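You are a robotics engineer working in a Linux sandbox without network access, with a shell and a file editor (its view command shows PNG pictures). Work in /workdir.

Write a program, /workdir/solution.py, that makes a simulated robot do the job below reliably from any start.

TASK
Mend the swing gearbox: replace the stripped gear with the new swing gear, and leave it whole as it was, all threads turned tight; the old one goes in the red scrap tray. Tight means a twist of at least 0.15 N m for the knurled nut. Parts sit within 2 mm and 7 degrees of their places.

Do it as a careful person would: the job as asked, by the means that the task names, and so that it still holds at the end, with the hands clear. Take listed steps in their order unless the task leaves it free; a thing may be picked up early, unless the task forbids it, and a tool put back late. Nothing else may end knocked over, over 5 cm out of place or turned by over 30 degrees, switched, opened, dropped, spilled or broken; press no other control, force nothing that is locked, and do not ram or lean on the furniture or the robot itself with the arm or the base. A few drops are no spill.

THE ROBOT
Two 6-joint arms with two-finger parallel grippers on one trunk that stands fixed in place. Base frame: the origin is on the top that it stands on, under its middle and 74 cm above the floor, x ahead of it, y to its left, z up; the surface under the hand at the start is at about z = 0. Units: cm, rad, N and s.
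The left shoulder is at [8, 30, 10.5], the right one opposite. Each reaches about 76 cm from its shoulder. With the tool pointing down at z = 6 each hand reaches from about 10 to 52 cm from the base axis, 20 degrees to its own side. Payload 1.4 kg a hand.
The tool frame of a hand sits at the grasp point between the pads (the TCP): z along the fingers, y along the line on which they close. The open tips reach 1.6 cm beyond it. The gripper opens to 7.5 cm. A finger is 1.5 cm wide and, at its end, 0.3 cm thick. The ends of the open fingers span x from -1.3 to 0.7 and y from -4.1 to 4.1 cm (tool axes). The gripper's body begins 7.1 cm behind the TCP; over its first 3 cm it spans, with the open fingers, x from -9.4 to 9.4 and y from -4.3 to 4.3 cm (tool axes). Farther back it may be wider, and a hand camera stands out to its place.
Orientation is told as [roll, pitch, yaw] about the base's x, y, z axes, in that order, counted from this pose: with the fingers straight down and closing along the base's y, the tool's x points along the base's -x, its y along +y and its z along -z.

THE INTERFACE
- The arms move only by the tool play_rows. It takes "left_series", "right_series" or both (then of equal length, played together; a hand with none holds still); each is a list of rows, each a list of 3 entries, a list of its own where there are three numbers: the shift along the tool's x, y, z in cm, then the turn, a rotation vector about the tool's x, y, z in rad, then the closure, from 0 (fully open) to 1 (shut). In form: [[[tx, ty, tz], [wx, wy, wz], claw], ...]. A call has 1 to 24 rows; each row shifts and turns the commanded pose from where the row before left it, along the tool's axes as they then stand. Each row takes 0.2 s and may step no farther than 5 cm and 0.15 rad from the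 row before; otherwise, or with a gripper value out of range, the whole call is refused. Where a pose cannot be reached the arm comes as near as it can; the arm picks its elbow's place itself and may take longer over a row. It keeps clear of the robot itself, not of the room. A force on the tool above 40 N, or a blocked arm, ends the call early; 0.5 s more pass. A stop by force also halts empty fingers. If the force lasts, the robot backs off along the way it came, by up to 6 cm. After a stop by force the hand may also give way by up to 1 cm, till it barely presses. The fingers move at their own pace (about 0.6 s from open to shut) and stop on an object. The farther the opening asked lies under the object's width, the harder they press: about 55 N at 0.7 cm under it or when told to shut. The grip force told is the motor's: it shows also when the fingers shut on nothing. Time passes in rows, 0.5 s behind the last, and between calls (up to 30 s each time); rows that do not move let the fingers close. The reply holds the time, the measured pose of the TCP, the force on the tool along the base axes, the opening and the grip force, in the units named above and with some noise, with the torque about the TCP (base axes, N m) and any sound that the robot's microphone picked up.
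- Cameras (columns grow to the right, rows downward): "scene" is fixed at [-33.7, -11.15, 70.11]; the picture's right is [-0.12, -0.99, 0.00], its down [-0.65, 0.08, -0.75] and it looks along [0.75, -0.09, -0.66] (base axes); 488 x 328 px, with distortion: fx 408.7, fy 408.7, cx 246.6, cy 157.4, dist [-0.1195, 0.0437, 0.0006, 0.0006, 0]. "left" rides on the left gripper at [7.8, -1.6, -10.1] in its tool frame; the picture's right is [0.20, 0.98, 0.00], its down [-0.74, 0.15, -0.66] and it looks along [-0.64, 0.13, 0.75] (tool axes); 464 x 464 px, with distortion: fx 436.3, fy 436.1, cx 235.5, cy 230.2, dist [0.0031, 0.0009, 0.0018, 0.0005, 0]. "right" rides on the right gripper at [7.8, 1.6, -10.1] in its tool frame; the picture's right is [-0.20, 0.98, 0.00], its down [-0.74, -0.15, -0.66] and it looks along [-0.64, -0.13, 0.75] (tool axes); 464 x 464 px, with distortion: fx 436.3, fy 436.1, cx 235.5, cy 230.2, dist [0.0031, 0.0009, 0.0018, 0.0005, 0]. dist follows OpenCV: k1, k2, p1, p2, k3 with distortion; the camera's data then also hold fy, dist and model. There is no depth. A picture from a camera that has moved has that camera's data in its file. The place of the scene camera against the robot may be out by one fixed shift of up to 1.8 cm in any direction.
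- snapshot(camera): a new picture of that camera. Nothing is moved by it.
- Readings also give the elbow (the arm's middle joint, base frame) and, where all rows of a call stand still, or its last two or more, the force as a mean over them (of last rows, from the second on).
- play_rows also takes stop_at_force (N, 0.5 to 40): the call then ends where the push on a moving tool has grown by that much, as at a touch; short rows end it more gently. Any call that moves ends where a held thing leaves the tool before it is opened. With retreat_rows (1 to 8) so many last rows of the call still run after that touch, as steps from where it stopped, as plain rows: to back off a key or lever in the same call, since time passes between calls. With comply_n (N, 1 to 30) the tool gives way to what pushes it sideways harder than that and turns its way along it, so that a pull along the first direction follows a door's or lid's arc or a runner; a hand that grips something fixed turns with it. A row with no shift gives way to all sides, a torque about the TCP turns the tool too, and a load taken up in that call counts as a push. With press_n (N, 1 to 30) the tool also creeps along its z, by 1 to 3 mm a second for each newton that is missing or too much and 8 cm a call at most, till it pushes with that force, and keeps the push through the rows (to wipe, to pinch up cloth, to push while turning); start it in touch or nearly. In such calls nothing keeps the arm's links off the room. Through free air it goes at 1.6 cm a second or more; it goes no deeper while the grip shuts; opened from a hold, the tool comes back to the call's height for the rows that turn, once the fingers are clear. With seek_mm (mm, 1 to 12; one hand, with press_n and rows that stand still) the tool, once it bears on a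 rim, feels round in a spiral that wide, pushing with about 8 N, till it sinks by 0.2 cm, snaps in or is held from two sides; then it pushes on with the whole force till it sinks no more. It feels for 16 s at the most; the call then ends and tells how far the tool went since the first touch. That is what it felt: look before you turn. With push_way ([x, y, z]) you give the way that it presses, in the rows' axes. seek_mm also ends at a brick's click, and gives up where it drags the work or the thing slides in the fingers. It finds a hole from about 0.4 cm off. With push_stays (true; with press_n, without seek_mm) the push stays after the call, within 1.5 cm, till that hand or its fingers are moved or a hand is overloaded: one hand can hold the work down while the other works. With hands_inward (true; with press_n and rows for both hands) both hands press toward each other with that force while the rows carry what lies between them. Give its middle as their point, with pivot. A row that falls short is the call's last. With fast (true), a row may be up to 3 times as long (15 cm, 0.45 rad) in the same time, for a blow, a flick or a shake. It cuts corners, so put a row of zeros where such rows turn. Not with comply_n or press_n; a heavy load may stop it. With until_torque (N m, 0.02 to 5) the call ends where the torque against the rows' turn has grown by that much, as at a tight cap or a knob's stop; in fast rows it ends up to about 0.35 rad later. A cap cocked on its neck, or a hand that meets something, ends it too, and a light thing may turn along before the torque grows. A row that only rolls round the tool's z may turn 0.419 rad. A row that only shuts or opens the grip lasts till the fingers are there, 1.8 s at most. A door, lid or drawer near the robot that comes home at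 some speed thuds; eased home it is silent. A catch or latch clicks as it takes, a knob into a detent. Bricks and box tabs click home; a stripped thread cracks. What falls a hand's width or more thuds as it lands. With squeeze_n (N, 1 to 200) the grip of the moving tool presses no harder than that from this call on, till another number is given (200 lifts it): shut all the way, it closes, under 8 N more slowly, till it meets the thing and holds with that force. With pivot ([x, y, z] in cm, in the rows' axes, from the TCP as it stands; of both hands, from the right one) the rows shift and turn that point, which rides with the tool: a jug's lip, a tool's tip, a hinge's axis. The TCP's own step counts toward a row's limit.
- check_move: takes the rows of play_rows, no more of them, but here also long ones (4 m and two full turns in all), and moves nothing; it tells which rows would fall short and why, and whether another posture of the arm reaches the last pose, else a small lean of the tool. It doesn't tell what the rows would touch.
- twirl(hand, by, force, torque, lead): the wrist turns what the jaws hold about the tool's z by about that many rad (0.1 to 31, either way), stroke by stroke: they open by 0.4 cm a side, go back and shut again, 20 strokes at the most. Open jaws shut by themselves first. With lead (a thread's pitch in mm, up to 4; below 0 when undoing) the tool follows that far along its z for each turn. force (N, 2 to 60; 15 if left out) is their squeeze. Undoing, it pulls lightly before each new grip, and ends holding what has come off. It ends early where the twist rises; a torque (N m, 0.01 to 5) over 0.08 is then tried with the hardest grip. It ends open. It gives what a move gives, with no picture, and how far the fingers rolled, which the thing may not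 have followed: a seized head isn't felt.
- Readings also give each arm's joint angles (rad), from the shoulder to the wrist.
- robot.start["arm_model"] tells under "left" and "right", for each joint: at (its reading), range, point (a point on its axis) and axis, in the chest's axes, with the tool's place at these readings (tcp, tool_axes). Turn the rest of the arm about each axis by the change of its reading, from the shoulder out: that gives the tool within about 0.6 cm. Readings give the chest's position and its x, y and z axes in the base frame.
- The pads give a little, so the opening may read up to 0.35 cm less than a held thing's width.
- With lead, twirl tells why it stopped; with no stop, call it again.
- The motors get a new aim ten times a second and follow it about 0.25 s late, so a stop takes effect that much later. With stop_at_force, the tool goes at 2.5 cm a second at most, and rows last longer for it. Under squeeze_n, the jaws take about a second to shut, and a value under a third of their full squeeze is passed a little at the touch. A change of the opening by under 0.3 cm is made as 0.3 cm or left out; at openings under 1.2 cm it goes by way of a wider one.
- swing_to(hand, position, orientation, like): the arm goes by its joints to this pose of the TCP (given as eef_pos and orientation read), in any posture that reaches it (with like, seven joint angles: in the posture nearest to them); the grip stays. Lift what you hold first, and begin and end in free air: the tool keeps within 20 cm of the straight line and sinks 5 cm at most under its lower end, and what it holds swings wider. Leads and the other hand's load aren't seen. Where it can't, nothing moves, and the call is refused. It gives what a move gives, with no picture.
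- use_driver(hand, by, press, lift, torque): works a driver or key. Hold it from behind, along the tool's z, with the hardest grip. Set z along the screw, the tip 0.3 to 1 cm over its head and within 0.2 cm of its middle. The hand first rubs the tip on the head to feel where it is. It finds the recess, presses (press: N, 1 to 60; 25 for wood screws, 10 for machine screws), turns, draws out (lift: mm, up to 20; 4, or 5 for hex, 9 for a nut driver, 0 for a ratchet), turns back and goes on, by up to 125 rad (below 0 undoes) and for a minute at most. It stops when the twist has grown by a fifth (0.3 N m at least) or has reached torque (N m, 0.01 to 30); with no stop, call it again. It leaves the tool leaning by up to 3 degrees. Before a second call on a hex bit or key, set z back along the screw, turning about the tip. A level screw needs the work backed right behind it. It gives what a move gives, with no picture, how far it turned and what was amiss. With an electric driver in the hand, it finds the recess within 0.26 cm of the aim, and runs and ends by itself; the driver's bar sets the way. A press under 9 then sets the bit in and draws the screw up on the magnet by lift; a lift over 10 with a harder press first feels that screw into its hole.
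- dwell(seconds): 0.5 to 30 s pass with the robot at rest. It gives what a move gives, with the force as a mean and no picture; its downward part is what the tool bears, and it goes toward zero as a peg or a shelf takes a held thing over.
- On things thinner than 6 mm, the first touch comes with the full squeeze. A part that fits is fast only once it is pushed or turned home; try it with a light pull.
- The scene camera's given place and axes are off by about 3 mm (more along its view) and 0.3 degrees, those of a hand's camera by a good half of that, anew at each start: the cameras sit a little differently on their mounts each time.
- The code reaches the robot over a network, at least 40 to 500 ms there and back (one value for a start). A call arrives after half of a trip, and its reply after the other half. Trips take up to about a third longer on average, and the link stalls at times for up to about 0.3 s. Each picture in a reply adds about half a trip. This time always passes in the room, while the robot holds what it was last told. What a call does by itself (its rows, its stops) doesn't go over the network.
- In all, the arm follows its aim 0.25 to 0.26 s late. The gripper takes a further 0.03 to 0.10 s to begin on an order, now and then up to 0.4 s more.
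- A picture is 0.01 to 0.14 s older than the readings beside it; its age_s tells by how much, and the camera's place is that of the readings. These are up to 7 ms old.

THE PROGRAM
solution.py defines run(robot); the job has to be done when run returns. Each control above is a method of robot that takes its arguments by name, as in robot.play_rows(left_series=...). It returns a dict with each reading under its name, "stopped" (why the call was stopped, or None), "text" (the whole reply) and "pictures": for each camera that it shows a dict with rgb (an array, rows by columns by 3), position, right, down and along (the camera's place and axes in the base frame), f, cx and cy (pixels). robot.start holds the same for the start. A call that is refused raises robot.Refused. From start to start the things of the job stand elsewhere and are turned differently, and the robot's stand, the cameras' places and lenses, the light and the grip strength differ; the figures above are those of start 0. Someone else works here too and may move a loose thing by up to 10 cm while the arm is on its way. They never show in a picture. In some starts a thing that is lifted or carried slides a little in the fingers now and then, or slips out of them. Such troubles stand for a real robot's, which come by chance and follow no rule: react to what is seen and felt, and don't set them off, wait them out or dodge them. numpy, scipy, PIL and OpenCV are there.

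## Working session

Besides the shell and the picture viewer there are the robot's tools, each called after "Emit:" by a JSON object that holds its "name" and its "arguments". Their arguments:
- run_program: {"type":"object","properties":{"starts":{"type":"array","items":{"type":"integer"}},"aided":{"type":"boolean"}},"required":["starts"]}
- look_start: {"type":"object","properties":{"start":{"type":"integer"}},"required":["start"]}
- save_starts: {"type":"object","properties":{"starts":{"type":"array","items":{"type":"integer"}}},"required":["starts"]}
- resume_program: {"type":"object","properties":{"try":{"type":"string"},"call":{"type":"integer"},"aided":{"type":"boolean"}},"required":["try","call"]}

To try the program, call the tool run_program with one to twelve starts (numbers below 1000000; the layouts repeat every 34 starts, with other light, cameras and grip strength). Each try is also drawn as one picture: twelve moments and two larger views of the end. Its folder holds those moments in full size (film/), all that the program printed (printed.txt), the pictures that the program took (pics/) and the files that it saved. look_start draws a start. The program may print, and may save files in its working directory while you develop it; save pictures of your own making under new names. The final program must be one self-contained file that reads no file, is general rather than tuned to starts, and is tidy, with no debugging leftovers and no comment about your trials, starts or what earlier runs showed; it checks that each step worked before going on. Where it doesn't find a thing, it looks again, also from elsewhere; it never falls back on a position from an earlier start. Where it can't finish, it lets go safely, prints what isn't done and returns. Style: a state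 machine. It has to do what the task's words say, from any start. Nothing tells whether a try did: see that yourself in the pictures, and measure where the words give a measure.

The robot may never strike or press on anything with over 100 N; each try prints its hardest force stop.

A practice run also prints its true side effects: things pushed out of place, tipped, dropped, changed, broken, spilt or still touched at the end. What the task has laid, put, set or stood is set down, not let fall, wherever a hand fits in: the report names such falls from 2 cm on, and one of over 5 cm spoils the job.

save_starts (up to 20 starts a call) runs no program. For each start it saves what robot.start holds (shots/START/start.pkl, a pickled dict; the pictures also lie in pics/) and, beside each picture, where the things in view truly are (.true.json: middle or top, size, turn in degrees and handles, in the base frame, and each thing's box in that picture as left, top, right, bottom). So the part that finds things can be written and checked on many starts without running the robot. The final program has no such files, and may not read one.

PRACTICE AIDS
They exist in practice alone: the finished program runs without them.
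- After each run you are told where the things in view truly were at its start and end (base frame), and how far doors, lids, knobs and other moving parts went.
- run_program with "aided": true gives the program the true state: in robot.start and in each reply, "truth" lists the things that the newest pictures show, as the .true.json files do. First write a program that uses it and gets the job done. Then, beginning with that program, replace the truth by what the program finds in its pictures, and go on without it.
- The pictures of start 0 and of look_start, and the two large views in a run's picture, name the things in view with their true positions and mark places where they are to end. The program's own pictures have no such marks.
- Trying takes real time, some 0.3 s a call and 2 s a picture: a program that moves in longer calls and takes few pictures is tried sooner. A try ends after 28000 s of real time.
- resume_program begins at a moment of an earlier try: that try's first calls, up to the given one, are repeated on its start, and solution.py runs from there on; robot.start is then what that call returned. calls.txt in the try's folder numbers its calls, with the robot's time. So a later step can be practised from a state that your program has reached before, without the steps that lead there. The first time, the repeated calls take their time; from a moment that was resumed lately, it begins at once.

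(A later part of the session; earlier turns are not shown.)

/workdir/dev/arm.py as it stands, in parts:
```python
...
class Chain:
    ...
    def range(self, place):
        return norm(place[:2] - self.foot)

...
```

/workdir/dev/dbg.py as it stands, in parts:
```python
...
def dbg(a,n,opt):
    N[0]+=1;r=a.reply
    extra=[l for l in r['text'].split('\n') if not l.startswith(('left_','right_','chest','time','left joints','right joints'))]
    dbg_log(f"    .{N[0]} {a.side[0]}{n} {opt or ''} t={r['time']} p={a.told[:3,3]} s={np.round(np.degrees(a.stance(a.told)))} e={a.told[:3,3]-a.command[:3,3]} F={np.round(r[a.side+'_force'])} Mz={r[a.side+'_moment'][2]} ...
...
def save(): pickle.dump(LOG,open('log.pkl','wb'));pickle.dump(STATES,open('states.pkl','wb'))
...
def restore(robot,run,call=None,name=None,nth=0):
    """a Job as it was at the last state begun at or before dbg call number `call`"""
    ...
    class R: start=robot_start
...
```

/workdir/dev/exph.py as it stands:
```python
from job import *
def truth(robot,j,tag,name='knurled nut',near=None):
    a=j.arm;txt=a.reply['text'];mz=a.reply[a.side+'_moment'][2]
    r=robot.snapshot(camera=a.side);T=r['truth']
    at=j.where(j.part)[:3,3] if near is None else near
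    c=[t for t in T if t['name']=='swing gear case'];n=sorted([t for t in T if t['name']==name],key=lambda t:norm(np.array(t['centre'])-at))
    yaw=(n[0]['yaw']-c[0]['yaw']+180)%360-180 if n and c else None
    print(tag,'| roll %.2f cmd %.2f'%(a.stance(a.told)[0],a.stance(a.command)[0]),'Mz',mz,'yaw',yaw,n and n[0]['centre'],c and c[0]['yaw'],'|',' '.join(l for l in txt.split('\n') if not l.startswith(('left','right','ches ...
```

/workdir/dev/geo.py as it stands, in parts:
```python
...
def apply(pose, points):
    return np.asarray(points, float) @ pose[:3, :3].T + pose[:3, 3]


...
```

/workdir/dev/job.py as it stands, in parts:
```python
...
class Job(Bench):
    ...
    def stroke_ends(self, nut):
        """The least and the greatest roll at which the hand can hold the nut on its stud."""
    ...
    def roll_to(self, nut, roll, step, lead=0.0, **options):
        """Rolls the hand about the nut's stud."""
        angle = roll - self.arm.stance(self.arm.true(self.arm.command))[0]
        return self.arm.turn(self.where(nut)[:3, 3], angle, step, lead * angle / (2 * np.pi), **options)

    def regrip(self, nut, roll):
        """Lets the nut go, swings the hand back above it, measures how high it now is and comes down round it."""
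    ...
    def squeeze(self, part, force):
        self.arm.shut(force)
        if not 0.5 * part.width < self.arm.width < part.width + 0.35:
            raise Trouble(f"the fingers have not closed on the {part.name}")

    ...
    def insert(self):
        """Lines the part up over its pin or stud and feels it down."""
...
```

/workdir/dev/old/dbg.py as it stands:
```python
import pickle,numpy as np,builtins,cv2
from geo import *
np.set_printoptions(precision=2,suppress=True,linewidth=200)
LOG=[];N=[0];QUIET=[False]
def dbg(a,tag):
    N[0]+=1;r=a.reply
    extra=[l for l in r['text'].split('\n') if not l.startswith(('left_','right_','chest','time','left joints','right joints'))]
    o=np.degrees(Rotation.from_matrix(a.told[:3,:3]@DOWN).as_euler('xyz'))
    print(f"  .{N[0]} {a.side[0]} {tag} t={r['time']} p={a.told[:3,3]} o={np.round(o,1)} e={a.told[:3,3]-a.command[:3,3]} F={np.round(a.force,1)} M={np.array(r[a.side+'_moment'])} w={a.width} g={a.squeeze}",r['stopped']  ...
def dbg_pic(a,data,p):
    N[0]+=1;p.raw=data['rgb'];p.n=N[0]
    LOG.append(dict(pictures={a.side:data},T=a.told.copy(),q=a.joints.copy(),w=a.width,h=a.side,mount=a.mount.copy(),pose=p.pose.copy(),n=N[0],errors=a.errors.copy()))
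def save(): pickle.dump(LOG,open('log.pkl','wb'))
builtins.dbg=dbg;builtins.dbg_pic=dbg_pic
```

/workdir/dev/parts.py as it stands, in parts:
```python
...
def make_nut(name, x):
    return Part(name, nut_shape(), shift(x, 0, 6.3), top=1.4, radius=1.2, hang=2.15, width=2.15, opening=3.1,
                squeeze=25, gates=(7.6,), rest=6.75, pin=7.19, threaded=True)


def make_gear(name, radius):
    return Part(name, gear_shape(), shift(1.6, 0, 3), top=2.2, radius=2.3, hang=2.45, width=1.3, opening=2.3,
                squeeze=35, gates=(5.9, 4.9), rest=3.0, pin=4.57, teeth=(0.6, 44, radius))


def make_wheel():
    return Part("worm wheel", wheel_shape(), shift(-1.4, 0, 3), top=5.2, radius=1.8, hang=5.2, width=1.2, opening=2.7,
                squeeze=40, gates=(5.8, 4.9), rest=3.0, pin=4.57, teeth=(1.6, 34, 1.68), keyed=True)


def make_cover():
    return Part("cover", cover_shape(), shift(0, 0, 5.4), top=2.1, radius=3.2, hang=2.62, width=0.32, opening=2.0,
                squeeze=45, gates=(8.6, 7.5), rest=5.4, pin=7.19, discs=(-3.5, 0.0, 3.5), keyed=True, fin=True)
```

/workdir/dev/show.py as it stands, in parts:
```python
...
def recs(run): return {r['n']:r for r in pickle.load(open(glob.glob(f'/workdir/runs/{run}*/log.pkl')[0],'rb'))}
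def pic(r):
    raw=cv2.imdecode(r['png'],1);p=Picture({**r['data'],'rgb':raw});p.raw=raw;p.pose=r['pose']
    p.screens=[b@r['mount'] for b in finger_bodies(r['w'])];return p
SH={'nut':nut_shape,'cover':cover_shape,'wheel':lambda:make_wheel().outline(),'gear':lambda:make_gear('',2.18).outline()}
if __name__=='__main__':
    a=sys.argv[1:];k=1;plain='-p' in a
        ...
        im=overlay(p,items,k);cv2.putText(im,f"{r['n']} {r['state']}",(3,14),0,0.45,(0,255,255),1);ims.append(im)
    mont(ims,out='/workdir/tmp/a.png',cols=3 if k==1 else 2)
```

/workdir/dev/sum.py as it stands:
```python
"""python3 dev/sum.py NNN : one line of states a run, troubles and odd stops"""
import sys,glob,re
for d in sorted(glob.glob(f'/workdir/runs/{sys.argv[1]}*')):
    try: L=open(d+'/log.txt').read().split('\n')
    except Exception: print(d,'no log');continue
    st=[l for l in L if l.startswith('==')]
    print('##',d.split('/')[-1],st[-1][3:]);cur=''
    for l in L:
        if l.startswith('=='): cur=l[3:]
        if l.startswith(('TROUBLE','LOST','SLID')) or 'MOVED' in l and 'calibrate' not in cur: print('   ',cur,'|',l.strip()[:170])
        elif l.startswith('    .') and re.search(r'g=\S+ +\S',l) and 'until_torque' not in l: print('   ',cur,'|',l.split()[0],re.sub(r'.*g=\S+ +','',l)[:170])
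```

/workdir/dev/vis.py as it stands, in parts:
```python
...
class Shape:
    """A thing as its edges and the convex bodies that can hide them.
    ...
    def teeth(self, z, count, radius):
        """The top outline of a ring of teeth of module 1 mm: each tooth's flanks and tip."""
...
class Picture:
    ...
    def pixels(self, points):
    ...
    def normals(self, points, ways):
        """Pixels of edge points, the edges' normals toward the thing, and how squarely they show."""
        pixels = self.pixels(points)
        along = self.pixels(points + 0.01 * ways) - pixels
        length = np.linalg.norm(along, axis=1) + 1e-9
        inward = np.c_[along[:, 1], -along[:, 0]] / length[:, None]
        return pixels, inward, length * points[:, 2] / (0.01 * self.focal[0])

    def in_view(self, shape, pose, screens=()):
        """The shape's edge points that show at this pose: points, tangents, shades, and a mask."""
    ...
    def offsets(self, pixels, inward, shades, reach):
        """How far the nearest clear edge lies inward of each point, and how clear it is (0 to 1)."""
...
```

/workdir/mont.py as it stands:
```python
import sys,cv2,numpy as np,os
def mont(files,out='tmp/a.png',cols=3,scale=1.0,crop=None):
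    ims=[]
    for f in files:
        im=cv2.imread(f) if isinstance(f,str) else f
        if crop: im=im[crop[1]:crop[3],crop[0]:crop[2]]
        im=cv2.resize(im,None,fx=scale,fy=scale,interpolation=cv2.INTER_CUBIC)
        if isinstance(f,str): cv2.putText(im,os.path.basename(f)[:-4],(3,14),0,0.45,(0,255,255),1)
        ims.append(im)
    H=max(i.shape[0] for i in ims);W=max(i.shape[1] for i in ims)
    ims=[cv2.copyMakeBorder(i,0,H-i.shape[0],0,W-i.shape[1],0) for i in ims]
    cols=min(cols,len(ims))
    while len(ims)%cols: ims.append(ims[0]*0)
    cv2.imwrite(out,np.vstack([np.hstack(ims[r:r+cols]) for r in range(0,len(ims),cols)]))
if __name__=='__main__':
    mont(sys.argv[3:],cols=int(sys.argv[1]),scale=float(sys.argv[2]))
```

```bash
cd /workdir && cat > solution.py <<'EOF'
import sys;sys.path.insert(0,'/workdir/dev')
import dbg,job
from exph import *
def run(robot):
    j,state=dbg.restore(robot,'031_start104',932)
    a=j.arm;nut=j.nuts[0];j.steps=[(nut,SEAT)]
    try:
        low,high=j.stroke_ends(nut)
        j.regrip(nut,high);truth(robot,j,'start')
        j.squeeze(nut,60);j.roll_to(nut,high-0.7,0.08,PITCH,until_torque=0.3);truth(robot,j,'0.3')
        j.regrip(nut,-1.0)
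        for k in range(8):
            j.squeeze(nut,60);j.roll_to(nut,-1.0+0.35*(k+1),0.08,PITCH);truth(robot,j,'undo')
        for tq in (0.08,0.08,0.12,0.16,0.2,0.25,0.3,0.4):
            j.regrip(nut,high);j.squeeze(nut,60)
            r=j.roll_to(nut,low,0.08,PITCH,until_torque=tq);truth(robot,j,f'{tq}')
    finally: dbg.save()
EOF
tail -40 runs/031_start104/log.txt | cut -c1-220; tail -5 runs/031_start104/calls.txt
```

```text
    .911 r2  t=1335.6 p=[ 28.49 -19.14   8.91] s=[118.   3.   1.] e=[ 0.11 -0.1   0.15] F=[-0. -1.  0.] Mz=-0.03 w=3.1 g=0.0 
    .912 r1  t=1336.6 p=[ 28.39 -19.06   8.76] s=[118.   3.   1.] e=[ 0.1  -0.11  0.13] F=[-1. -1. -0.] Mz=0.02 w=3.1 g=0.1 
    .913 r1 {'squeeze_n': 60} t=1338.0 p=[ 28.42 -19.08   8.72] s=[118.   3.   1.] e=[ 0.13 -0.13  0.09] F=[-1. -0.  1.] Mz=0.0 w=2.18 g=58.0 
    .914 r6 {'fast': False, 'until_torque': 0.7} t=1341.0 p=[ 28.33 -19.06   8.55] s=[80.  3.  1.] e=[-0.07 -0.1   0.08] F=[-5. -1. -0.] Mz=0.13 w=2.08 g=58.2 
twist 0.7 None turned 0.66
    .915 r1  t=1342.2 p=[ 28.32 -19.03   8.51] s=[79.  3.  1.] e=[-0.08 -0.07  0.04] F=[-0.  1. -0.] Mz=0.04 w=3.1 g=0.0 
    .916 r2  t=1343.5 p=[ 28.3  -19.08   9.92] s=[79.  2.  1.] e=[-0.09 -0.12 -0.19] F=[-0. -1. -2.] Mz=0.02 w=3.1 g=0.1 
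    .917 r2 {'fast': True} t=1344.7 p=[ 28.33 -18.98  10.3 ] s=[118.   3.   1.] e=[ 0.04 -0.03  0.03] F=[ 0.  0. -0.] Mz=-0.01 w=3.1 g=0.1 
sync [ 4.  4. -2.  1.  2. 14.]
  #918 box 0.79/127 d=[ 0.05 -0.04 -0.01] [-0.  -0.1  0. ] z=0.00 tilt=0.3 
  #918 first nut place 0.66 [ 5.6  -0.    6.29] [-0.  0.] 0
    .919 r1  t=1346.4 p=[ 28.33 -19.06  10.19] s=[118.   3.   1.] e=[-0.   -0.04  0.19] F=[0. 0. 0.] Mz=-0.02 w=3.1 g=0.0 
    .920 r2  t=1347.6 p=[ 28.37 -19.16   9.02] s=[118.   3.   1.] e=[-0.   -0.07  0.25] F=[-0. -0.  1.] Mz=-0.02 w=3.1 g=0.0 
    .921 r1  t=1348.7 p=[ 28.44 -19.27   8.64] s=[118.   3.   1.] e=[ 0.07 -0.24  0.08] F=[-0.  1.  1.] Mz=-0.04 w=3.1 g=0.0 
    .922 r1  t=1349.7 p=[ 28.35 -19.1    8.67] s=[118.   3.   1.] e=[ 0.03 -0.21  0.01] F=[ 1. -0. -0.] Mz=-0.01 w=3.1 g=0.1 
    .923 r1 {'squeeze_n': 60} t=1351.1 p=[ 28.39 -19.08   8.68] s=[118.   3.   1.] e=[ 0.07 -0.19  0.02] F=[ 1. -0.  1.] Mz=-0.01 w=2.11 g=57.8 
    .924 r6 {'fast': False, 'until_torque': 0.25} t=1352.4 p=[ 28.44 -19.13   8.65] s=[114.   3.   1.] e=[-0.05 -0.18  0.15] F=[0. 2. 2.] Mz=-0.22 w=2.11 g=58.7 stopped in row 3 (right hand): the torque grew by the amoun
twist 0.25 stopped in row 3 (right hand): the torque grew by the amount asked; the commanded pose is now the measured one turned 0.06
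    .925 r1  t=1353.7 p=[ 28.46 -19.12   8.65] s=[115.   3.   1.] e=[0.02 0.01 0.  ] F=[-0.  0. -0.] Mz=-0.02 w=3.1 g=0.0 
    .926 r2  t=1354.9 p=[ 28.38 -19.18  10.13] s=[115.   3.   1.] e=[-0.06 -0.05 -0.12] F=[-0. -1. -1.] Mz=0.04 w=3.1 g=0.0 
    .927 r1 {'fast': True} t=1355.9 p=[ 28.55 -19.07  10.31] s=[118.   3.   1.] e=[0.11 0.06 0.05] F=[ 1. -0.  0.] Mz=-0.02 w=3.1 g=0.0 
sync [ 4. -2.  4. -2.  3. 20.]
  #928 box 0.79/141 d=[-0.01 -0.02 -0.  ] [-0. -0.  0.] z=0.00 tilt=0.2 
  #928 first nut place 0.68 [5.6 0.  6.3] [-0.  0.] 0
    .929 r1  t=1357.6 p=[ 28.34 -19.11   9.96] s=[118.   3.   1.] e=[ 0.03 -0.01 -0.03] F=[1. 0. 1.] Mz=-0.01 w=3.1 g=0.0 
    .930 r2  t=1358.8 p=[ 28.29 -19.08   8.92] s=[118.   3.   1.] e=[-0.06  0.01  0.16] F=[ 0. -0.  0.] Mz=0.01 w=3.1 g=0.1 
    .931 r1  t=1359.9 p=[ 28.35 -19.1    8.83] s=[118.   3.   1.] e=[-0.05 -0.01  0.19] F=[ 0. -1.  1.] Mz=-0.03 w=3.1 g=0.1 
    .932 r3  t=1361.3 p=[ 28.24 -19.15  10.66] s=[118.   3.   1.] e=[-0.16 -0.06 -0.17] F=[-1. -1. -2.] Mz=0.01 w=3.1 g=0.1 
== next_step first nut (call 932, t=1361.3)
== inspect (call 932, t=1361.3)
    .933 r1  t=1362.6 p=[ 28.3  -19.16  10.78] s=[118.   3.   1.] e=[-0.1  -0.07 -0.05] F=[ 0. -1. -1.] Mz=0.04 w=7.49 g=0.1 
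    .934 r19  t=1367.3 p=[ 22.52 -17.45  14.05] s=[2. 3. 0.] e=[0.02 0.01 0.04] F=[ 0.  0. -0.] Mz=0.01 w=7.49 g=0.0 
  #935 box 0.82/268 d=[ 0.   -0.01  0.05] [ 0.1  0.5 -0.1] z=0.04 tilt=0.3 
  #936 box 0.84/267 d=[ 0.   -0.    0.01] [0.  0.2 0.2] z=0.03 tilt=0.5 
  #936 first nut place 0.75 [5.59 0.   6.3 ] [-0.  0.] -0
  #936 second nut place 0.00 [-5.6  -0.    6.35] [ 0. -0.] 0
  #936 cover place 0.81 [ 0.06 -0.02  5.41] [-0.  -0.1] -0
== withdraw (call 936, t=1367.3)
    .937 r1  t=1369.6 p=[ 22.53 -17.45  14.04] s=[2. 3. 0.] e=[0.03 0.01 0.03] F=[0. 2. 1.] Mz=0.03 w=7.49 g=0.0 
    .938 r15  t=1373.5 p=[ 18.54 -38.74  15.57] s=[ 2. 10.  0.] e=[-0.05 -0.09 -0.12] F=[-1.  0. -0.] Mz=0.01 w=7.49 g=0.0 
935 1367.3 s play_rows
936 1367.6 s snapshot
937 1368.2 s snapshot
938 1369.6 s play_rows
939 1373.5 s play_rows
```

Emit:
{"name": "resume_program", "arguments": {"try": "031_start104", "call": 933, "aided": true}}

```text
start 104: the program ran to its end; ended at 1512 s after 127 calls; force stops 0; side effects: gb nut1 is still touched; picture: runs/033_start104/film.png
truly, at the start (base frame, cm): swing gear case middle [28.5, -13.6, 3.8], turned -64.0 degrees; new swing gear middle [21.9, 8.2, 1.5], turned -51.0 degrees; worm wheel middle [25.4, -13.6, 5.6], turned -64.0 degrees; gearbox cover middle [26.0, -14.9, 6.5], turned -64.0 degrees; knurled nut middle [23.5, -9.8, 7.0], turned -64.0 degrees; knurled nut middle [28.4, -19.9, 7.0], turned -64.0 degrees; scrap top [55.0, -27.7, 0.4], turned -52.0 degrees; red scrap tray middle [55.0, -27.7, 1.2], turned -52.0 degrees; blue spares tray middle [21.9, 8.2, 0.6], turned -51.0 degrees; gearbox leaflet middle [56.2, 8.0, 13.3], turned -53.0 degrees
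truly, at the end (base frame, cm): swing gear case middle [28.5, -13.7, 3.8], turned -64.0 degrees; worm wheel middle [25.3, -13.6, 5.6], turned -64.0 degrees; gearbox cover middle [26.0, -14.9, 6.4], turned -64.0 degrees; knurled nut middle [23.5, -9.8, 7.0], turned -79.0 degrees; knurled nut middle [28.4, -19.9, 7.0], turned -6.0 degrees; stripped gear middle [55.5, -27.0, 1.5], turned -104.0 degrees; blue spares tray middle [21.9, 8.2, 0.6], turned -51.0 degrees; red scrap tray middle [55.0, -27.6, 1.2], turned -52.0 degrees; gearbox leaflet middle [56.2, 8.0, 13.3], turned -53.0 degrees
start | roll 2.05 cmd 2.04 Mz 0.02 yaw 59.0 [28.4, -19.9, 7.0] -64.0 | 
0.3 | roll 1.98 cmd 1.98 Mz -0.05 yaw 59.0 [28.4, -19.9, 7.0] -64.0 | stopped in row 3 (right hand): the torque grew by the amount asked; the commanded pose is now the measured one
undo | roll -0.66 cmd -0.63 Mz -0.17 yaw 77.0 [28.4, -19.9, 7.0] -64.0 | 
undo | roll -0.30 cmd -0.28 Mz -0.06 yaw 98.0 [28.4, -19.9, 7.0] -64.0 | 
undo | roll 0.05 cmd 0.07 Mz -0.06 yaw 119.0 [28.4, -19.9, 7.0] -64.0 | 
undo | roll 0.40 cmd 0.41 Mz -0.05 yaw 139.0 [28.4, -19.9, 7.0] -64.0 | 
undo | roll 0.75 cmd 0.76 Mz -0.08 yaw 160.0 [28.4, -19.9, 7.0] -64.0 | 
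undo | roll 1.09 cmd 1.11 Mz -0.08 yaw -180.0 [28.4, -19.9, 7.0] -64.0 | 
undo | roll 1.44 cmd 1.45 Mz -0.05 yaw -159.0 [28.4, -19.9, 7.0] -64.0 | 
undo | roll 1.79 cmd 1.80 Mz -0.06 yaw -139.0 [28.4, -19.9, 7.0] -64.0 | 
0.08 | roll -0.25 cmd -0.25 Mz -0.02 yaw 88.0 [28.4, -19.9, 7.0] -64.0 | stopped in row 7 (right hand): the torque grew by the amount asked; the commanded pose is now the measured one
0.08 | roll 2.03 cmd 2.03 Mz -0.05 yaw 87.0 [28.4, -19.9, 7.0] -64.0 | stopped in row 2 (right hand): the torque grew by the amount asked; the commanded pose is now the measured one
0.12 | roll 2.02 cmd 2.02 Mz -0.1 yaw 85.0 [28.4, -19.9, 7.0] -64.0 | stopped in row 2 (right hand): the torque grew by the amount asked; the commanded pose is now the measured one
0.16 | roll 2.02 cmd 2.02 Mz -0.04 yaw 84.0 [28.4, -19.9, 7.0] -64.0 | stopped in row 2 (right hand): the torque grew by the amount asked; the commanded pose is now the measured one
0.2 | roll 1.98 cmd 1.98 Mz -0.06 yaw 80.0 [28.4, -19.9, 7.0] -64.0 | stopped in row 3 (right hand): the torque grew by the amount asked; the commanded pose is now the measured one
0.25 | roll 1.91 cmd 1.91 Mz -0.01 yaw 72.0 [28.4, -19.9, 7.0] -64.0 | stopped in row 3 (right hand): the torque grew by the amount asked; the commanded pose is now the measured one
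0.3 | roll 1.97 cmd 1.97 Mz 0.06 yaw 66.0 [28.4, -19.9, 7.0] -64.0 | stopped in row 3 (right hand): the torque grew by the amount asked; the commanded pose is now the measured one
0.4 | roll 1.93 cmd 1.93 Mz -0.01 yaw 58.0 [28.4, -19.9, 7.0] -64.0 | stopped in row 3 (right hand): the torque grew by the amount asked; the commanded pose is now the measured one
```

```bash
cd /workdir; python3 dev/sum.py 031 | cut -c1-200 | head -90; grep -n "worm wheel" runs/031_start107/log.txt | cut -c1-150 | head -60
```

```text
## 031_start103 withdraw (call 914, t=1065.2)
    deliver first nut (call 128, t=181.5) | SLID 0.55 0.75 [ 0.25 -0.1   0.38 -0.   -0.06  0.  ]
## 031_start104 withdraw (call 936, t=1367.3)
    scrap stripped gear (call 343, t=546.2) | SLID 0.30 0.75 [-0.01 -0.01 -0.41  0.01  0.01 -0.05]
## 031_start106 withdraw (call 867, t=1052.3)
    put_aside second nut (call 243, t=340.5) | SLID 0.70 0.85 [-0.12 -0.05  0.01 -0.05  0.12 -0.  ]
## 031_start107 withdraw worm wheel (call 473, t=634.4)
    put_aside worm wheel (call 345, t=462.2) | TROUBLE the worm wheel does not stand where it was put
    grasp worm wheel (call 372, t=496.2) | TROUBLE the worm wheel is not where it was
    grasp worm wheel (call 389, t=519.3) | TROUBLE the worm wheel is not where it was
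    grasp worm wheel (call 406, t=541.6) | TROUBLE the worm wheel is not where it was
    grasp worm wheel (call 423, t=564.9) | TROUBLE the worm wheel is not where it was
    grasp worm wheel (call 440, t=587.6) | TROUBLE the worm wheel is not where it was
    grasp worm wheel (call 457, t=610.9) | TROUBLE the worm wheel is not where it was
    grasp worm wheel (call 470, t=629.1) | TROUBLE the worm wheel is not where it was
## 031_start108 withdraw (call 1119, t=1390.6)
    check_seat worm wheel (call 509, t=652.6) | TROUBLE the worm wheel is not seen in its place
    check_seat worm wheel (call 588, t=729.2) | TROUBLE the worm wheel is not seen in its place
    screw second nut (call 804, t=951.7) | TROUBLE the second nut is not where it was
## 031_start109 withdraw (call 966, t=1352.5)
## 031_start110 withdraw (call 945, t=1143.5)
## 031_start112 withdraw worm wheel (call 1031, t=1359.6)
    grasp new gear (call 379, t=583.7) | TROUBLE the new gear is not where it was
    grasp new gear (call 391, t=605.3) | TROUBLE the new gear is not where it was
    grasp new gear (call 413, t=637.5) | TROUBLE the new gear is not where it was
    check_seat worm wheel (call 551, t=813.5) | TROUBLE the worm wheel is not seen in its place
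    check_seat worm wheel (call 626, t=898.0) | TROUBLE the worm wheel is not seen in its place
    check_seat worm wheel (call 701, t=983.6) | TROUBLE the worm wheel is not seen in its place
    check_seat worm wheel (call 775, t=1066.7) | TROUBLE the worm wheel is not seen in its place
    check_seat worm wheel (call 830, t=1131.5) | TROUBLE the worm wheel is not seen in its place
    check_seat worm wheel (call 897, t=1208.4) | TROUBLE the worm wheel is not seen in its place
    check_seat worm wheel (call 960, t=1280.0) | TROUBLE the worm wheel is not seen in its place
    check_seat worm wheel (call 1028, t=1357.6) | TROUBLE the worm wheel is not seen in its place
## 031_start113 withdraw first nut (call 284, t=357.8)
    put_aside first nut (call 140, t=200.1) | .141 stopped in row 4 (left hand): the held thing left the tool; the commanded pose is now the measured one stopped in row 4 (left hand): the held thing l
    put_aside first nut (call 140, t=200.1) | TROUBLE the left arm was stopped: stopped in row 4 (left hand): the held thing left the tool; the commanded pose is now the measured one
    recover first nut (call 141, t=202.2) | LOST
    approach first nut (call 149, t=211.7) | TROUBLE the first nut is not to be seen
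    approach first nut (call 169, t=233.8) | TROUBLE the first nut is not to be seen
    approach first nut (call 189, t=255.3) | TROUBLE the first nut is not to be seen
    approach first nut (call 209, t=277.3) | TROUBLE the first nut is not to be seen
    approach first nut (call 229, t=298.9) | TROUBLE the first nut is not to be seen
    approach first nut (call 249, t=321.0) | TROUBLE the first nut is not to be seen
    approach first nut (call 269, t=342.6) | TROUBLE the first nut is not to be seen
## 031_start115 withdraw (call 948, t=1144.8)
## 031_start116 withdraw new gear (call 459, t=608.3)
    grasp new gear (call 361, t=459.7) | TROUBLE the new gear is not where it was
    grasp new gear (call 374, t=481.0) | TROUBLE the new gear is not where it was
    grasp new gear (call 387, t=501.4) | TROUBLE the new gear is not where it was
    grasp new gear (call 400, t=520.9) | TROUBLE the new gear is not where it was
    grasp new gear (call 413, t=540.5) | TROUBLE the new gear is not where it was
    grasp new gear (call 427, t=560.7) | TROUBLE the new gear is not where it was
    grasp new gear (call 440, t=580.3) | TROUBLE the new gear is not where it was
    recover new gear (call 443, t=585.7) | .445 stopped in row 4 (left hand): the force on the tool passed its limit at 40 N (the readings are from after the stop); the commanded pose is now the measu
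    recover new gear (call 443, t=585.7) | .446 stops so far: 1, the hardest at 40 N
    recover new gear (call 443, t=585.7) | .447 stops so far: 1, the hardest at 40 N
    recover new gear (call 443, t=585.7) | .448 stops so far: 1, the hardest at 40 N
    recover new gear (call 443, t=585.7) | .449 stops so far: 1, the hardest at 40 N
    recover new gear (call 443, t=585.7) | .450 stops so far: 1, the hardest at 40 N
    recover new gear (call 443, t=585.7) | .451 stops so far: 1, the hardest at 40 N
    recover new gear (call 443, t=585.7) | .452 stops so far: 1, the hardest at 40 N
    approach new gear (call 453, t=598.5) | .454 stops so far: 1, the hardest at 40 N
    approach new gear (call 453, t=598.5) | .455 stops so far: 1, the hardest at 40 N
    grasp new gear (call 456, t=603.2) | .457 stops so far: 1, the hardest at 40 N
    grasp new gear (call 456, t=603.2) | .458 stops so far: 1, the hardest at 40 N
    grasp new gear (call 456, t=603.2) | TROUBLE the new gear is not where it was
    withdraw new gear (call 459, t=608.3) | .460 stops so far: 1, the hardest at 40 N
    withdraw new gear (call 459, t=608.3) | .461 stops so far: 1, the hardest at 40 N
## 031_start118 withdraw (call 1744, t=1778.1)
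    check_seat worm wheel (call 555, t=642.0) | TROUBLE the worm wheel is not seen in its place
    check_seat worm wheel (call 652, t=724.1) | TROUBLE the worm wheel is not seen in its place
    check_seat worm wheel (call 760, t=814.3) | TROUBLE the worm wheel is not seen in its place
    check_seat worm wheel (call 907, t=936.0) | TROUBLE the worm wheel is not seen in its place
    check_seat worm wheel (call 1007, t=1019.6) | TROUBLE the worm wheel is not seen in its place
    check_seat worm wheel (call 1090, t=1091.2) | TROUBLE the worm wheel is not seen in its place
    check_seat worm wheel (call 1168, t=1158.8) | TROUBLE the worm wheel is not seen in its place
    insert second nut (call 1395, t=1350.6) | SLID 0.51 0.74 [ 0.04 -0.   -0.02  0.05 -0.    0.  ]
391:== approach worm wheel (call 325, t=441.6)
392:== grasp worm wheel (call 325, t=441.6)
413:== lift worm wheel (call 343, t=460.1)
415:== deliver worm wheel (call 344, t=462.2)
416:  #345 worm wheel hand 0.52 [ 0.01 -0.06  5.22] [0.  0.1] -90
417:== put_aside worm wheel (call 345, t=462.2)
420:  #347 worm wheel hand 0.45 [ 0.01 -0.06  5.23] [0. 0.] -90
431:  #358 worm wheel table 0.43 [ 39.79 -19.06  -0.19] [0.2 0.2] -72
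432:TROUBLE the worm wheel does not stand where it was put
433:== recover worm wheel (call 358, t=478.6)
441:== approach worm wheel (call 365, t=487.2)
445:  #368 worm wheel table 0.41 [ 39.83 -19.1   -0.26] [ 0.1 -0. ] -72
447:  #370 worm wheel table 0.30 [ 46.23 -24.71  -0.25] [-0. -0.] -72
449:  #372 worm wheel table 0.52 [ 39.86 -19.16  -0.44] [ 0.  -0.1] -72
450:== grasp worm wheel (call 372, t=496.2)
453:  #375 worm wheel table 0.41 [ 39.87 -18.95  -0.31] [0.1 0.1] -72
454:TROUBLE the worm wheel is not where it was
455:== recover worm wheel (call 375, t=501.8)
463:== approach worm wheel (call 382, t=510.1)
466:  #385 worm wheel table 0.42 [ 39.94 -19.11  -0.39] [0.1 0. ] -72
468:  #387 worm wheel table 0.32 [ 40.1  -18.96  -0.48] [ 0. -0.] -72
470:  #389 worm wheel table 0.58 [ 39.88 -19.13  -0.44] [ 0.1 -0. ] -72
471:== grasp worm wheel (call 389, t=519.3)
474:  #392 worm wheel table 0.40 [ 39.88 -18.98  -0.33] [0.1 0.2] -72
475:TROUBLE the worm wheel is not where it was
476:== recover worm wheel (call 392, t=524.2)
484:== approach worm wheel (call 399, t=532.4)
488:  #402 worm wheel table 0.40 [ 39.95 -19.07  -0.41] [0.1 0. ] -72
490:  #404 worm wheel table 0.30 [ 39.99 -19.06  -0.34] [ 0.1 -0. ] -72
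493:  #406 worm wheel table 0.54 [ 39.88 -19.13  -0.47] [0.1 0. ] -72
494:== grasp worm wheel (call 406, t=541.6)
497:  #409 worm wheel table 0.41 [ 39.91 -18.97  -0.32] [0.1 0.1] -72
498:TROUBLE the worm wheel is not where it was
499:== recover worm wheel (call 409, t=547.1)
507:== approach worm wheel (call 416, t=555.1)
510:  #419 worm wheel table 0.43 [ 39.99 -19.08  -0.41] [0.1 0.1] -72
512:  #421 worm wheel table 0.33 [ 40.15 -18.96  -0.49] [ 0. -0.] -72
514:  #423 worm wheel table 0.55 [ 39.86 -19.02  -0.45] [0.  0.1] -72
515:== grasp worm wheel (call 423, t=564.9)
518:  #426 worm wheel table 0.44 [ 39.9  -18.95  -0.32] [0.1 0.1] -72
519:TROUBLE the worm wheel is not where it was
520:== recover worm wheel (call 426, t=570.0)
528:== approach worm wheel (call 433, t=578.2)
531:  #436 worm wheel table 0.41 [ 39.96 -19.02  -0.39] [0.1 0.1] -72
533:  #438 worm wheel table 0.33 [ 40.1  -19.    -0.47] [ 0. -0.] -72
535:  #440 worm wheel table 0.48 [ 39.91 -19.12  -0.48] [ 0.1 -0. ] -73
536:== grasp worm wheel (call 440, t=587.6)
539:  #443 worm wheel table 0.42 [ 39.9  -18.97  -0.4 ] [0.1 0.1] -72
540:TROUBLE the worm wheel is not where it was
541:== recover worm wheel (call 443, t=593.0)
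549:== approach worm wheel (call 450, t=601.3)
553:  #453 worm wheel table 0.44 [ 40.   -19.07  -0.45] [-0.   0.1] -72
555:  #455 worm wheel table 0.31 [ 40.   -19.03  -0.4 ] [ 0. -0.] -73
557:  #457 worm wheel table 0.54 [ 39.95 -19.16  -0.5 ] [ 0.1 -0. ] -73
558:== grasp worm wheel (call 457, t=610.9)
561:  #460 worm wheel table 0.40 [ 39.91 -18.98  -0.36] [0.1 0.1] -72
562:TROUBLE the worm wheel is not where it was
563:== recover worm wheel (call 460, t=617.0)
571:== approach worm wheel (call 467, t=625.0)
574:  #470 worm wheel table 0.46 [ 39.99 -19.08  -0.46] [0.1 0. ] -72
```

```bash
cd /workdir && cat > dev/crop.py <<'EOF'
"""python3 dev/crop.py part run:n run:n ... [-o] : crops round a part's fit (gamma-brightened), -o with overlay"""
import sys;sys.path.insert(0,'/workdir/dev');sys.path.insert(0,'/workdir')
from show import *
def crop(p,T,top,half=2.6,size=380,shape=None,gamma=0.6):
    c=apply(T,(0,0,top/2));u=p.pixels(c[None])[0];h=half*p.focal[0]/c[2];k=size/(2*h)
    M=np.array([[k,0,size/2-k*u[0]],[0,k,size/2-k*u[1]]])
    im=cv2.warpAffine((255*(p.raw[...,::-1]/255.)**gamma).astype(np.uint8),M,(size,size),flags=cv2.INTER_CUBIC)
    if shape is not None:
        P,W,S,_=p.in_view(shape,T)
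        if len(P):
            px,n,_=p.normals(apply(T,P),W@T[:3,:3].T);o,cl=p.offsets(px,n,S,3)
            for v,oo,cc in zip(px,o,cl):
                cv2.circle(im,tuple(np.round((M[:,:2]@v+M[:,2])*8).astype(int)),10,(0,255,0) if abs(oo)<0.8 and cc>0.3 else (0,255,255) if abs(oo)<0.8 else (0,0,255),-1,cv2.LINE_AA,3)
    return im
if __name__=='__main__':
    a=sys.argv[1:];ov='-o' in a
    if ov: a.remove('-o')
    part={'wheel':make_wheel(),'gear':make_gear('',2.18),'nut':make_nut('',0),'cover':make_cover()}[a[0]];ims=[];C={}
    for it in a[1:]:
        run,n=it.split(':');R=C.setdefault(run,None) or recs(run);C[run]=R;r=R[int(n)];p=pic(r)
        f=[f for f in r['fits'] if f[0].endswith(a[0])][-1]
        sh=Shape(part.shape).teeth(*part.teeth) if part.teeth else part.shape
        im=crop(p,f[1],part.top,max(part.radius+0.5,part.top/2) if not part.fin else 7,shape=sh if ov else None);cv2.putText(im,f"{it} {f[2]:.2f}",(3,14),0,0.45,(0,255,255),1);ims.append(im)
    mont(ims,out='/workdir/tmp/a.png',cols=4)
EOF
grep -n "worm wheel place" runs/031_start1{08,12,18,03}/log.txt | cut -c1-120 | head -30
python3 dev/crop.py wheel 031_start107:345 031_start107:358 031_start107:368 031_start107:372 031_start107:375 031_start107:387 031_start107:470 031_start107:347
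```

```text
runs/031_start108/log.txt:644:  #512 worm wheel place 0.38 [-1.4  -0.    2.99] [-0. -0.] -0
runs/031_start108/log.txt:749:  #591 worm wheel place 0.39 [-1.4   0.    2.97] [ 0. -0.] 0
runs/031_start108/log.txt:843:  #662 worm wheel place 0.40 [-1.4  -0.    2.98] [-0. -0.] -0
runs/031_start112/log.txt:698:  #554 worm wheel place 0.33 [-1.4  -0.    2.99] [ 0. -0.] -0
runs/031_start112/log.txt:800:  #629 worm wheel place 0.30 [-1.4   0.    3.03] [0. 0.] 0
runs/031_start112/log.txt:898:  #704 worm wheel place 0.35 [-1.4  -0.    3.05] [ 0. -0.] -0
runs/031_start112/log.txt:997:  #778 worm wheel place 0.35 [-1.4   0.    3.04] [0. 0.] 0
runs/031_start112/log.txt:1069:  #833 worm wheel place 0.34 [-1.4   0.    3.05] [0. 0.] 0
runs/031_start112/log.txt:1157:  #900 worm wheel place 0.34 [-1.4  -0.    3.04] [ 0. -0.] -0
runs/031_start112/log.txt:1242:  #963 worm wheel place 0.35 [-1.4  -0.    3.05] [ 0. -0.] -0
runs/031_start112/log.txt:1335:  #1031 worm wheel place 0.34 [-1.4   0.    3.04] [0. 0.] 0
runs/031_start118/log.txt:706:  #558 worm wheel place 0.38 [-1.4   0.    3.02] [0. 0.] 0
runs/031_start118/log.txt:833:  #655 worm wheel place 0.32 [-1.4   0.    2.99] [ 0. -0.] 0
runs/031_start118/log.txt:974:  #763 worm wheel place 0.32 [-1.4  0.   3. ] [0. 0.] 0
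runs/031_start118/log.txt:1165:  #910 worm wheel place 0.34 [-1.4   0.    3.06] [ 0. -0.] -3
runs/031_start118/log.txt:1295:  #1010 worm wheel place 0.39 [-1.4   0.    3.05] [0. 0.] 0
runs/031_start118/log.txt:1402:  #1093 worm wheel place 0.37 [-1.4 -0.   3. ] [-0. -0.] 0
runs/031_start118/log.txt:1505:  #1171 worm wheel place 0.32 [-1.4  -0.    3.04] [-0. -0.] -0
runs/031_start118/log.txt:1634:  #1270 worm wheel place 0.41 [-1.4 -0.   3. ] [-0. -0.] -0
runs/031_start103/log.txt:646:  #511 worm wheel place 0.66 [-1.41 -0.    3.03] [-0. -0.] -0
```

View /workdir/tmp/a.png

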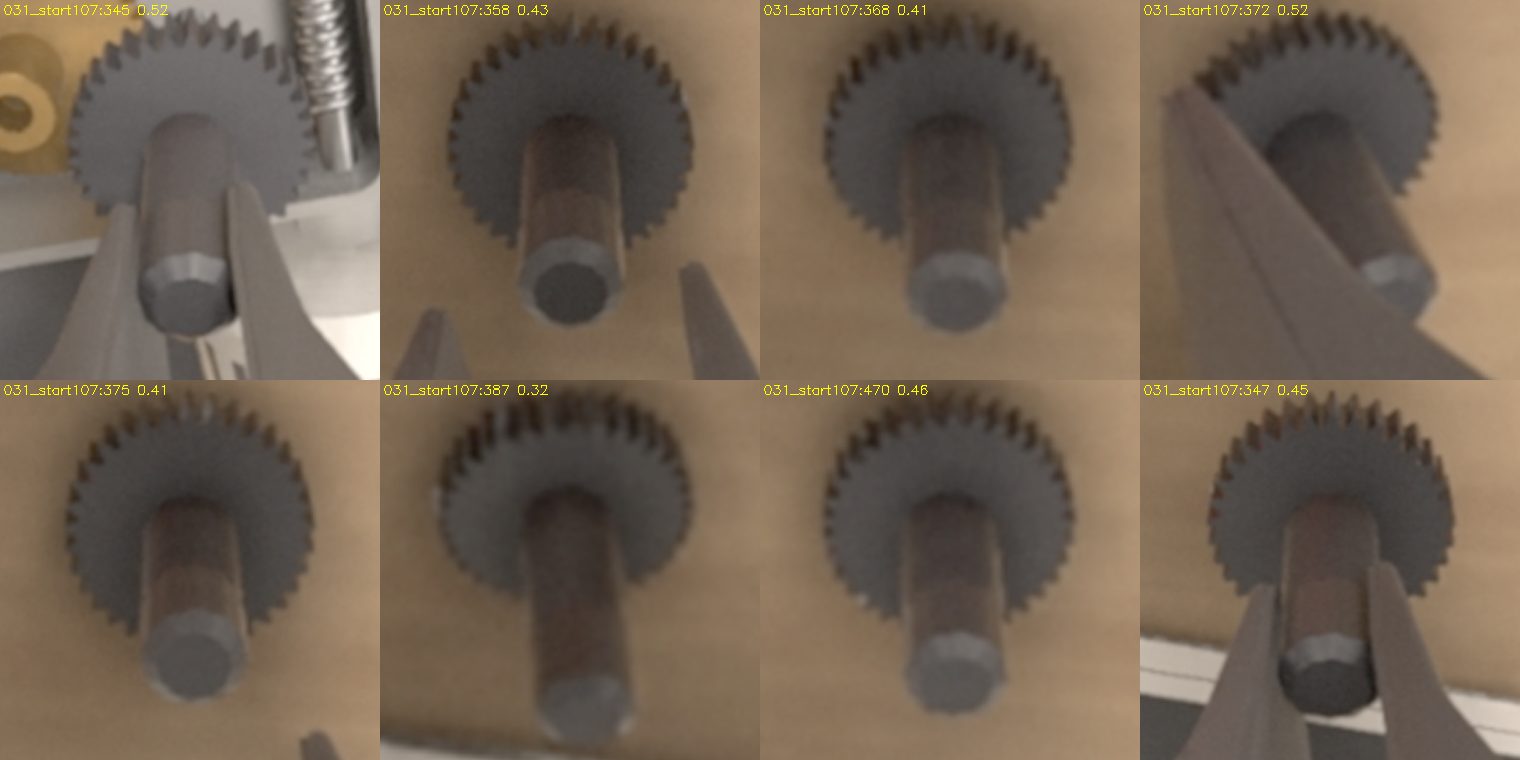

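```bash
cd /workdir && python3 dev/crop.py wheel -o 031_start107:345 031_start107:358 031_start107:368 031_start107:375 031_start112:554 031_start118:655 031_start108:512 031_start103:511
```

```text
(no output)
```

View /workdir/tmp/a.png

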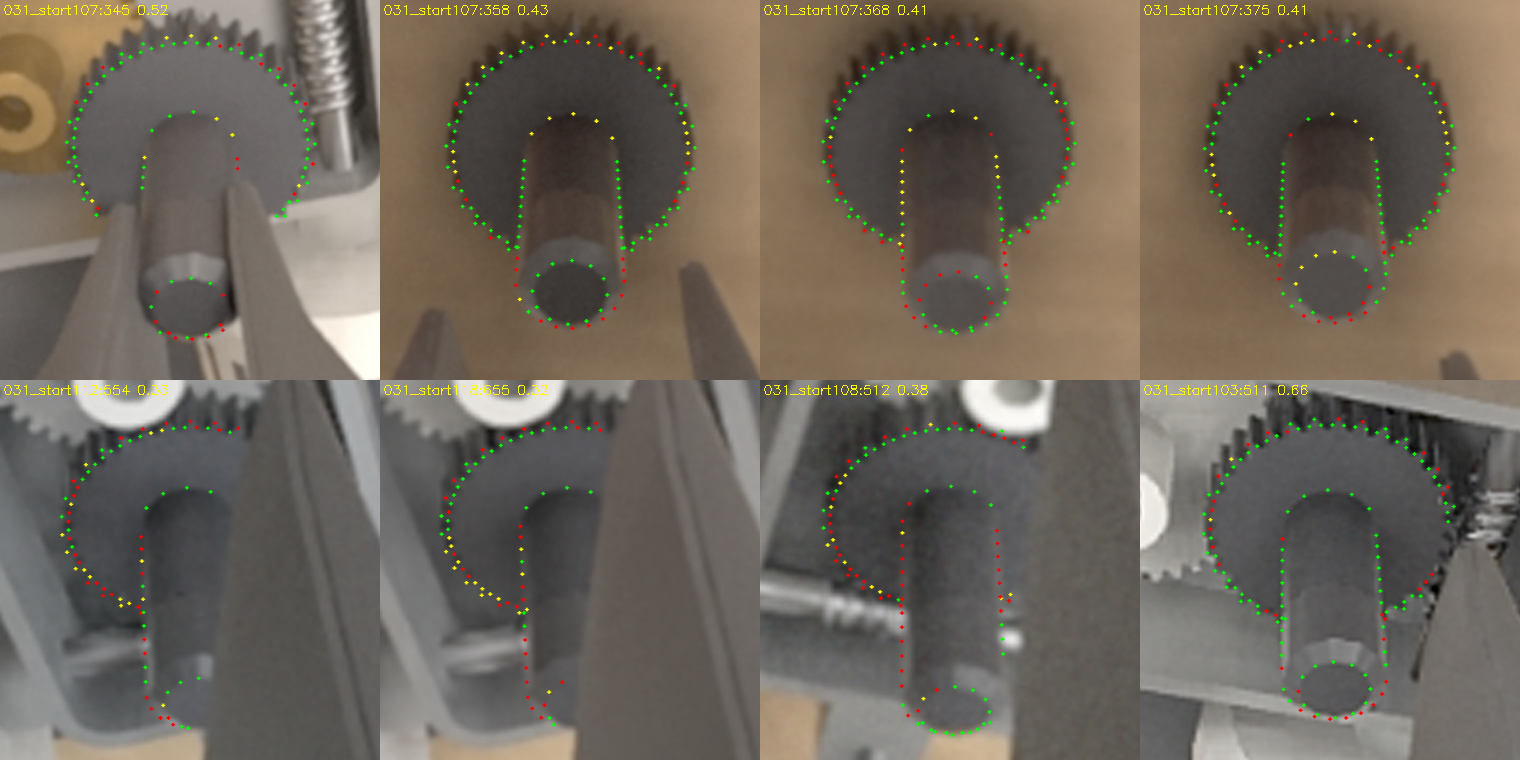

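```bash
cd /workdir && sed -n '/== lift first nut/,/== approach first nut (call 169/p' runs/031_start113/log.txt | cut -c1-260 | head -50; sed -n 138,146p runs/031_start113/calls.txt; ls runs/031_start113/pics | sed -n 30,70p | tr '\n' ' '; ls runs/031_start113/film
```

```text
== lift first nut (call 138, t=199.2)
    .139 l1  t=200.1 p=[18.99 -0.1  10.43] s=[118.   3.  -0.] e=[-0.14 -0.02 -0.03] F=[-0.  1. -2.] Mz=0.04 w=2.18 g=21.1 
== deliver first nut (call 139, t=200.1)
  #140 first nut hand 0.58 [-0.16 -0.07  2.14] [-0.1  0.2] -47
== put_aside first nut (call 140, t=200.1)
spot [23. 20.  0.] [34.5   0.03  0.22]
    .141 l17  t=202.2 p=[20.07  4.27 12.78] s=[99.  3. -0.] e=[ -3.67 -14.88   6.94] F=[-1.  1. -0.] Mz=-0.02 w=0.0 g=29.8 stopped in row 4 (left hand): the held thing left the tool; the commanded pose is now the measured one stopped in row 4 (left hand): the 
TROUBLE the left arm was stopped: stopped in row 4 (left hand): the held thing left the tool; the commanded pose is now the measured one
== recover first nut (call 141, t=202.2)
    .142 l1  t=203.3 p=[20.12  4.31 12.78] s=[99.  3. -0.] e=[0.05 0.04 0.  ] F=[ 0. -0. -0.] Mz=0.01 w=7.48 g=0.1 
LOST
    .145 l1  t=206.3 p=[20.2   4.33 12.81] s=[99.  3. -0.] e=[0.13 0.06 0.03] F=[0. 0. 0.] Mz=0.0 w=3.08 g=0.0 
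    .146 l1  t=207.1 p=[20.21  4.35 12.81] s=[99.  3. -0.] e=[0.01 0.02 0.  ] F=[ 0.  1. -0.] Mz=0.0 w=3.08 g=0.2 
    .147 l2  t=208.1 p=[20.27  4.38 13.99] s=[99.  3. -0.] e=[ 0.07  0.02 -0.02] F=[ 1. -1. -1.] Mz=0.0 w=3.08 g=0.1 
    .148 l15  t=211.7 p=[17.15 11.97 14.14] s=[ 5.  3. -1.] e=[ 0.1  -0.11 -0.  ] F=[ 2. -1.  0.] Mz=-0.04 w=3.08 g=0.0 
  #149 box 0.87/194 d=[-0.04 -0.18 -0.14] [-0.4  0.1 -0.4] z=-0.09 tilt=0.3 
== approach first nut (call 149, t=211.7)
    .150 l1  t=213.2 p=[17.12 12.08 14.15] s=[ 5.  3. -1.] e=[0.07 0.   0.01] F=[-0. -0.  0.] Mz=-0.04 w=7.48 g=0.1 
    .151 l3  t=214.4 p=[17.57  8.45 12.18] s=[ 5.  2. -1.] e=[0.01 0.1  0.07] F=[-1.  2. -1.] Mz=-0.03 w=7.48 g=0.0 
  #152 box 0.85/250 d=[ 0.02 -0.07  0.02] [-0.   0.1  0. ] z=-0.05 tilt=0.3 
  #152 first nut table 0.00 [19.63  5.62 -0.01] [-0.  0.] 0
    .153 l5  t=216.6 p=[13.64 15.24 12.11] s=[ 5.  3. -1.] e=[ 0.01 -0.11  0.06] F=[ 0. -0.  0.] Mz=0.01 w=7.48 g=0.0 
  #154 box 0.83/256 d=[-0.12  0.19  0.03] [ 0.1 -0.   0.2] z=-0.01 tilt=0.2 
  #154 first nut table 0.00 [19.75  5.59 -0.  ] [0. 0.] 0
    .155 l4  t=218.8 p=[10.37  8.95 12.07] s=[ 5.  3. -1.] e=[-0.04 -0.03  0.  ] F=[ 1.  1. -1.] Mz=-0.01 w=7.48 g=0.1 
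  #156 box 0.83/145 d=[ 0.14 -0.16  0.09] [ 0.1 -0.2 -0.2] z=0.05 tilt=0.1 
  #156 first nut table 0.50 [22.1  -4.1  -0.01] [0. 0.] 0
    .157 l5  t=221.0 p=[14.02  1.78 12.21] s=[ 4.  3. -1.] e=[-0.07 -0.09  0.08] F=[-1.  2. -1.] Mz=-0.02 w=7.48 g=0.1 
  #158 box 0.82/193 d=[-0.1   0.01  0.01] [-0.   0.1  0.4] z=0.05 tilt=0.1 
  #158 first nut table 0.00 [19.31  5.42 -0.01] [-0.  0.] -0
    .159 l4  t=222.9 p=[21.39  1.35 12.25] s=[ 4.  3. -1.] e=[-0.03 -0.03  0.08] F=[-1.  1. -0.] Mz=0.04 w=7.48 g=0.1 
  #160 first nut table 0.00 [19.62  5.57 -0.  ] [-0.  0.] 0
    .161 l4  t=225.1 p=[24.83  7.69 12.11] s=[ 4.  3. -1.] e=[-0.14 -0.03 -0.04] F=[-1.  1. -1.] Mz=-0.02 w=7.48 g=0.1 
  #162 first nut table 0.23 [20.84 -2.31  0.  ] [-0. -0.] 0
    .163 l5  t=227.3 p=[20.84 14.42 12.18] s=[ 5.  2. -1.] e=[-0.08 -0.09  0.08] F=[ 0. -0. -1.] Mz=-0.02 w=7.48 g=0.0 
  #164 box 0.81/143 d=[-0.02  0.1  -0.19] [-0.2  0.1 -0.2] z=-0.10 tilt=0.3 
  #164 first nut table 0.00 [19.76  5.8  -0.01] [0. 0.] 0
TROUBLE the first nut is not to be seen
== recover first nut (call 164, t=227.3)
    .165 l1  t=230.6 p=[20.89 14.5  12.08] s=[ 5.  3. -1.] e=[-0.03 -0.01 -0.02] F=[ 1. -2.  1.] Mz=-0.02 w=3.05 g=0.1 
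    .166 l1  t=231.4 p=[20.86 14.49 12.08] s=[ 5.  3. -1.] e=[-0.03 -0.01 -0.02] F=[ 0. -1.  0.] Mz=-0.01 w=3.05 g=0.0 
    .167 l3  t=232.6 p=[20.77 14.5  13.21] s=[ 5.  3. -1.] e=[-0.08  0.   -0.07] F=[-0.  1. -0.] Mz=-0.01 w=3.05 g=0.1 
    .168 l3  t=233.8 p=[17.07 12.12 14.06] s=[ 5.  3. -1.] e=[ 0.07 -0.02 -0.01] F=[-0. -0. -1.] Mz=-0.04 w=3.05 g=0.0 
  #169 box 0.86/191 d=[ 0.05 -0.07  0.06] [ 0.1 -0.  -0.2] z=-0.03 tilt=0.2 
== approach first nut (call 169, t=233.8)
138 198.5 s play_rows
139 199.2 s play_rows
140 200.1 s play_rows
141 200.2 s snapshot
142 202.2 s play_rows
143 203.3 s play_rows
144 203.4 s snapshot
145 203.6 s snapshot
146 206.3 s play_rows
032_left.png 037_left.json 037_left.png 044_left.json 044_left.png 050_left.json 050_left.png 059_left.json 059_left.png 071_left.json 071_left.png 081_left.json 081_left.png 094_left.json 094_left.png 105_left.json 105_left.png 116_left.json 116_left.png 130_left.json 130_left.png 142_left.json 142_left.png 155_left.json 155_left.png 167_left.json 167_left.png 170_left.json 170_left.png 171_scene.json 171_scene.png 176_left.json 176_left.png 180_left.json 180_left.png 182_left.json 182_left.png 184_left.json 184_left.png 186_left.json 186_left.png 00_0s.png
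01_20s.png
02_40s.png
03_67s.png
04_91s.png
05_119s.png
06_141s.png
07_177s.png
08_204s.png
09_254s.png
10_301s.png
11_363s.png
```

```bash
cd /workdir && python3 - <<'EOF'
import cv2,numpy as np
from mont import mont
d='runs/031_start113/pics/'
ims=[cv2.imread(d+f) for f in ('167_left.png','170_left.png','176_left.png','180_left.png','182_left.png','184_left.png')]
s=cv2.imread(d+'171_scene.png');s=cv2.resize(s,None,fx=2,fy=2,interpolation=cv2.INTER_CUBIC)
top=np.hstack(ims[:3]);mid=np.hstack(ims[3:]);bot=np.zeros((s.shape[0],top.shape[1],3),np.uint8);bot[:,:s.shape[1]]=s
cv2.imwrite('tmp/a.png',np.vstack([top,mid,bot]))
EOF
cat runs/031_start113/printed.txt | tail -12; grep -n "text\|sound\|thud" runs/031_start113/log.txt | head
```

```text
approach: the first nut is not to be seen
approach: the first nut is not to be seen
Not done: the first nut is yet to be put on the table
Not done: the second nut is yet to be put on the table
Not done: the cover is yet to be put on the table
Not done: the worm wheel is yet to be put on the table
Not done: the stripped gear is yet to be put in the scrap tray
Not done: the new gear is yet to be put in its place
Not done: the worm wheel is yet to be put in its place
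Not done: the cover is yet to be put in its place
Not done: the second nut is yet to be put in its place and turned tight
Not done: the first nut is yet to be put in its place and turned tight
```

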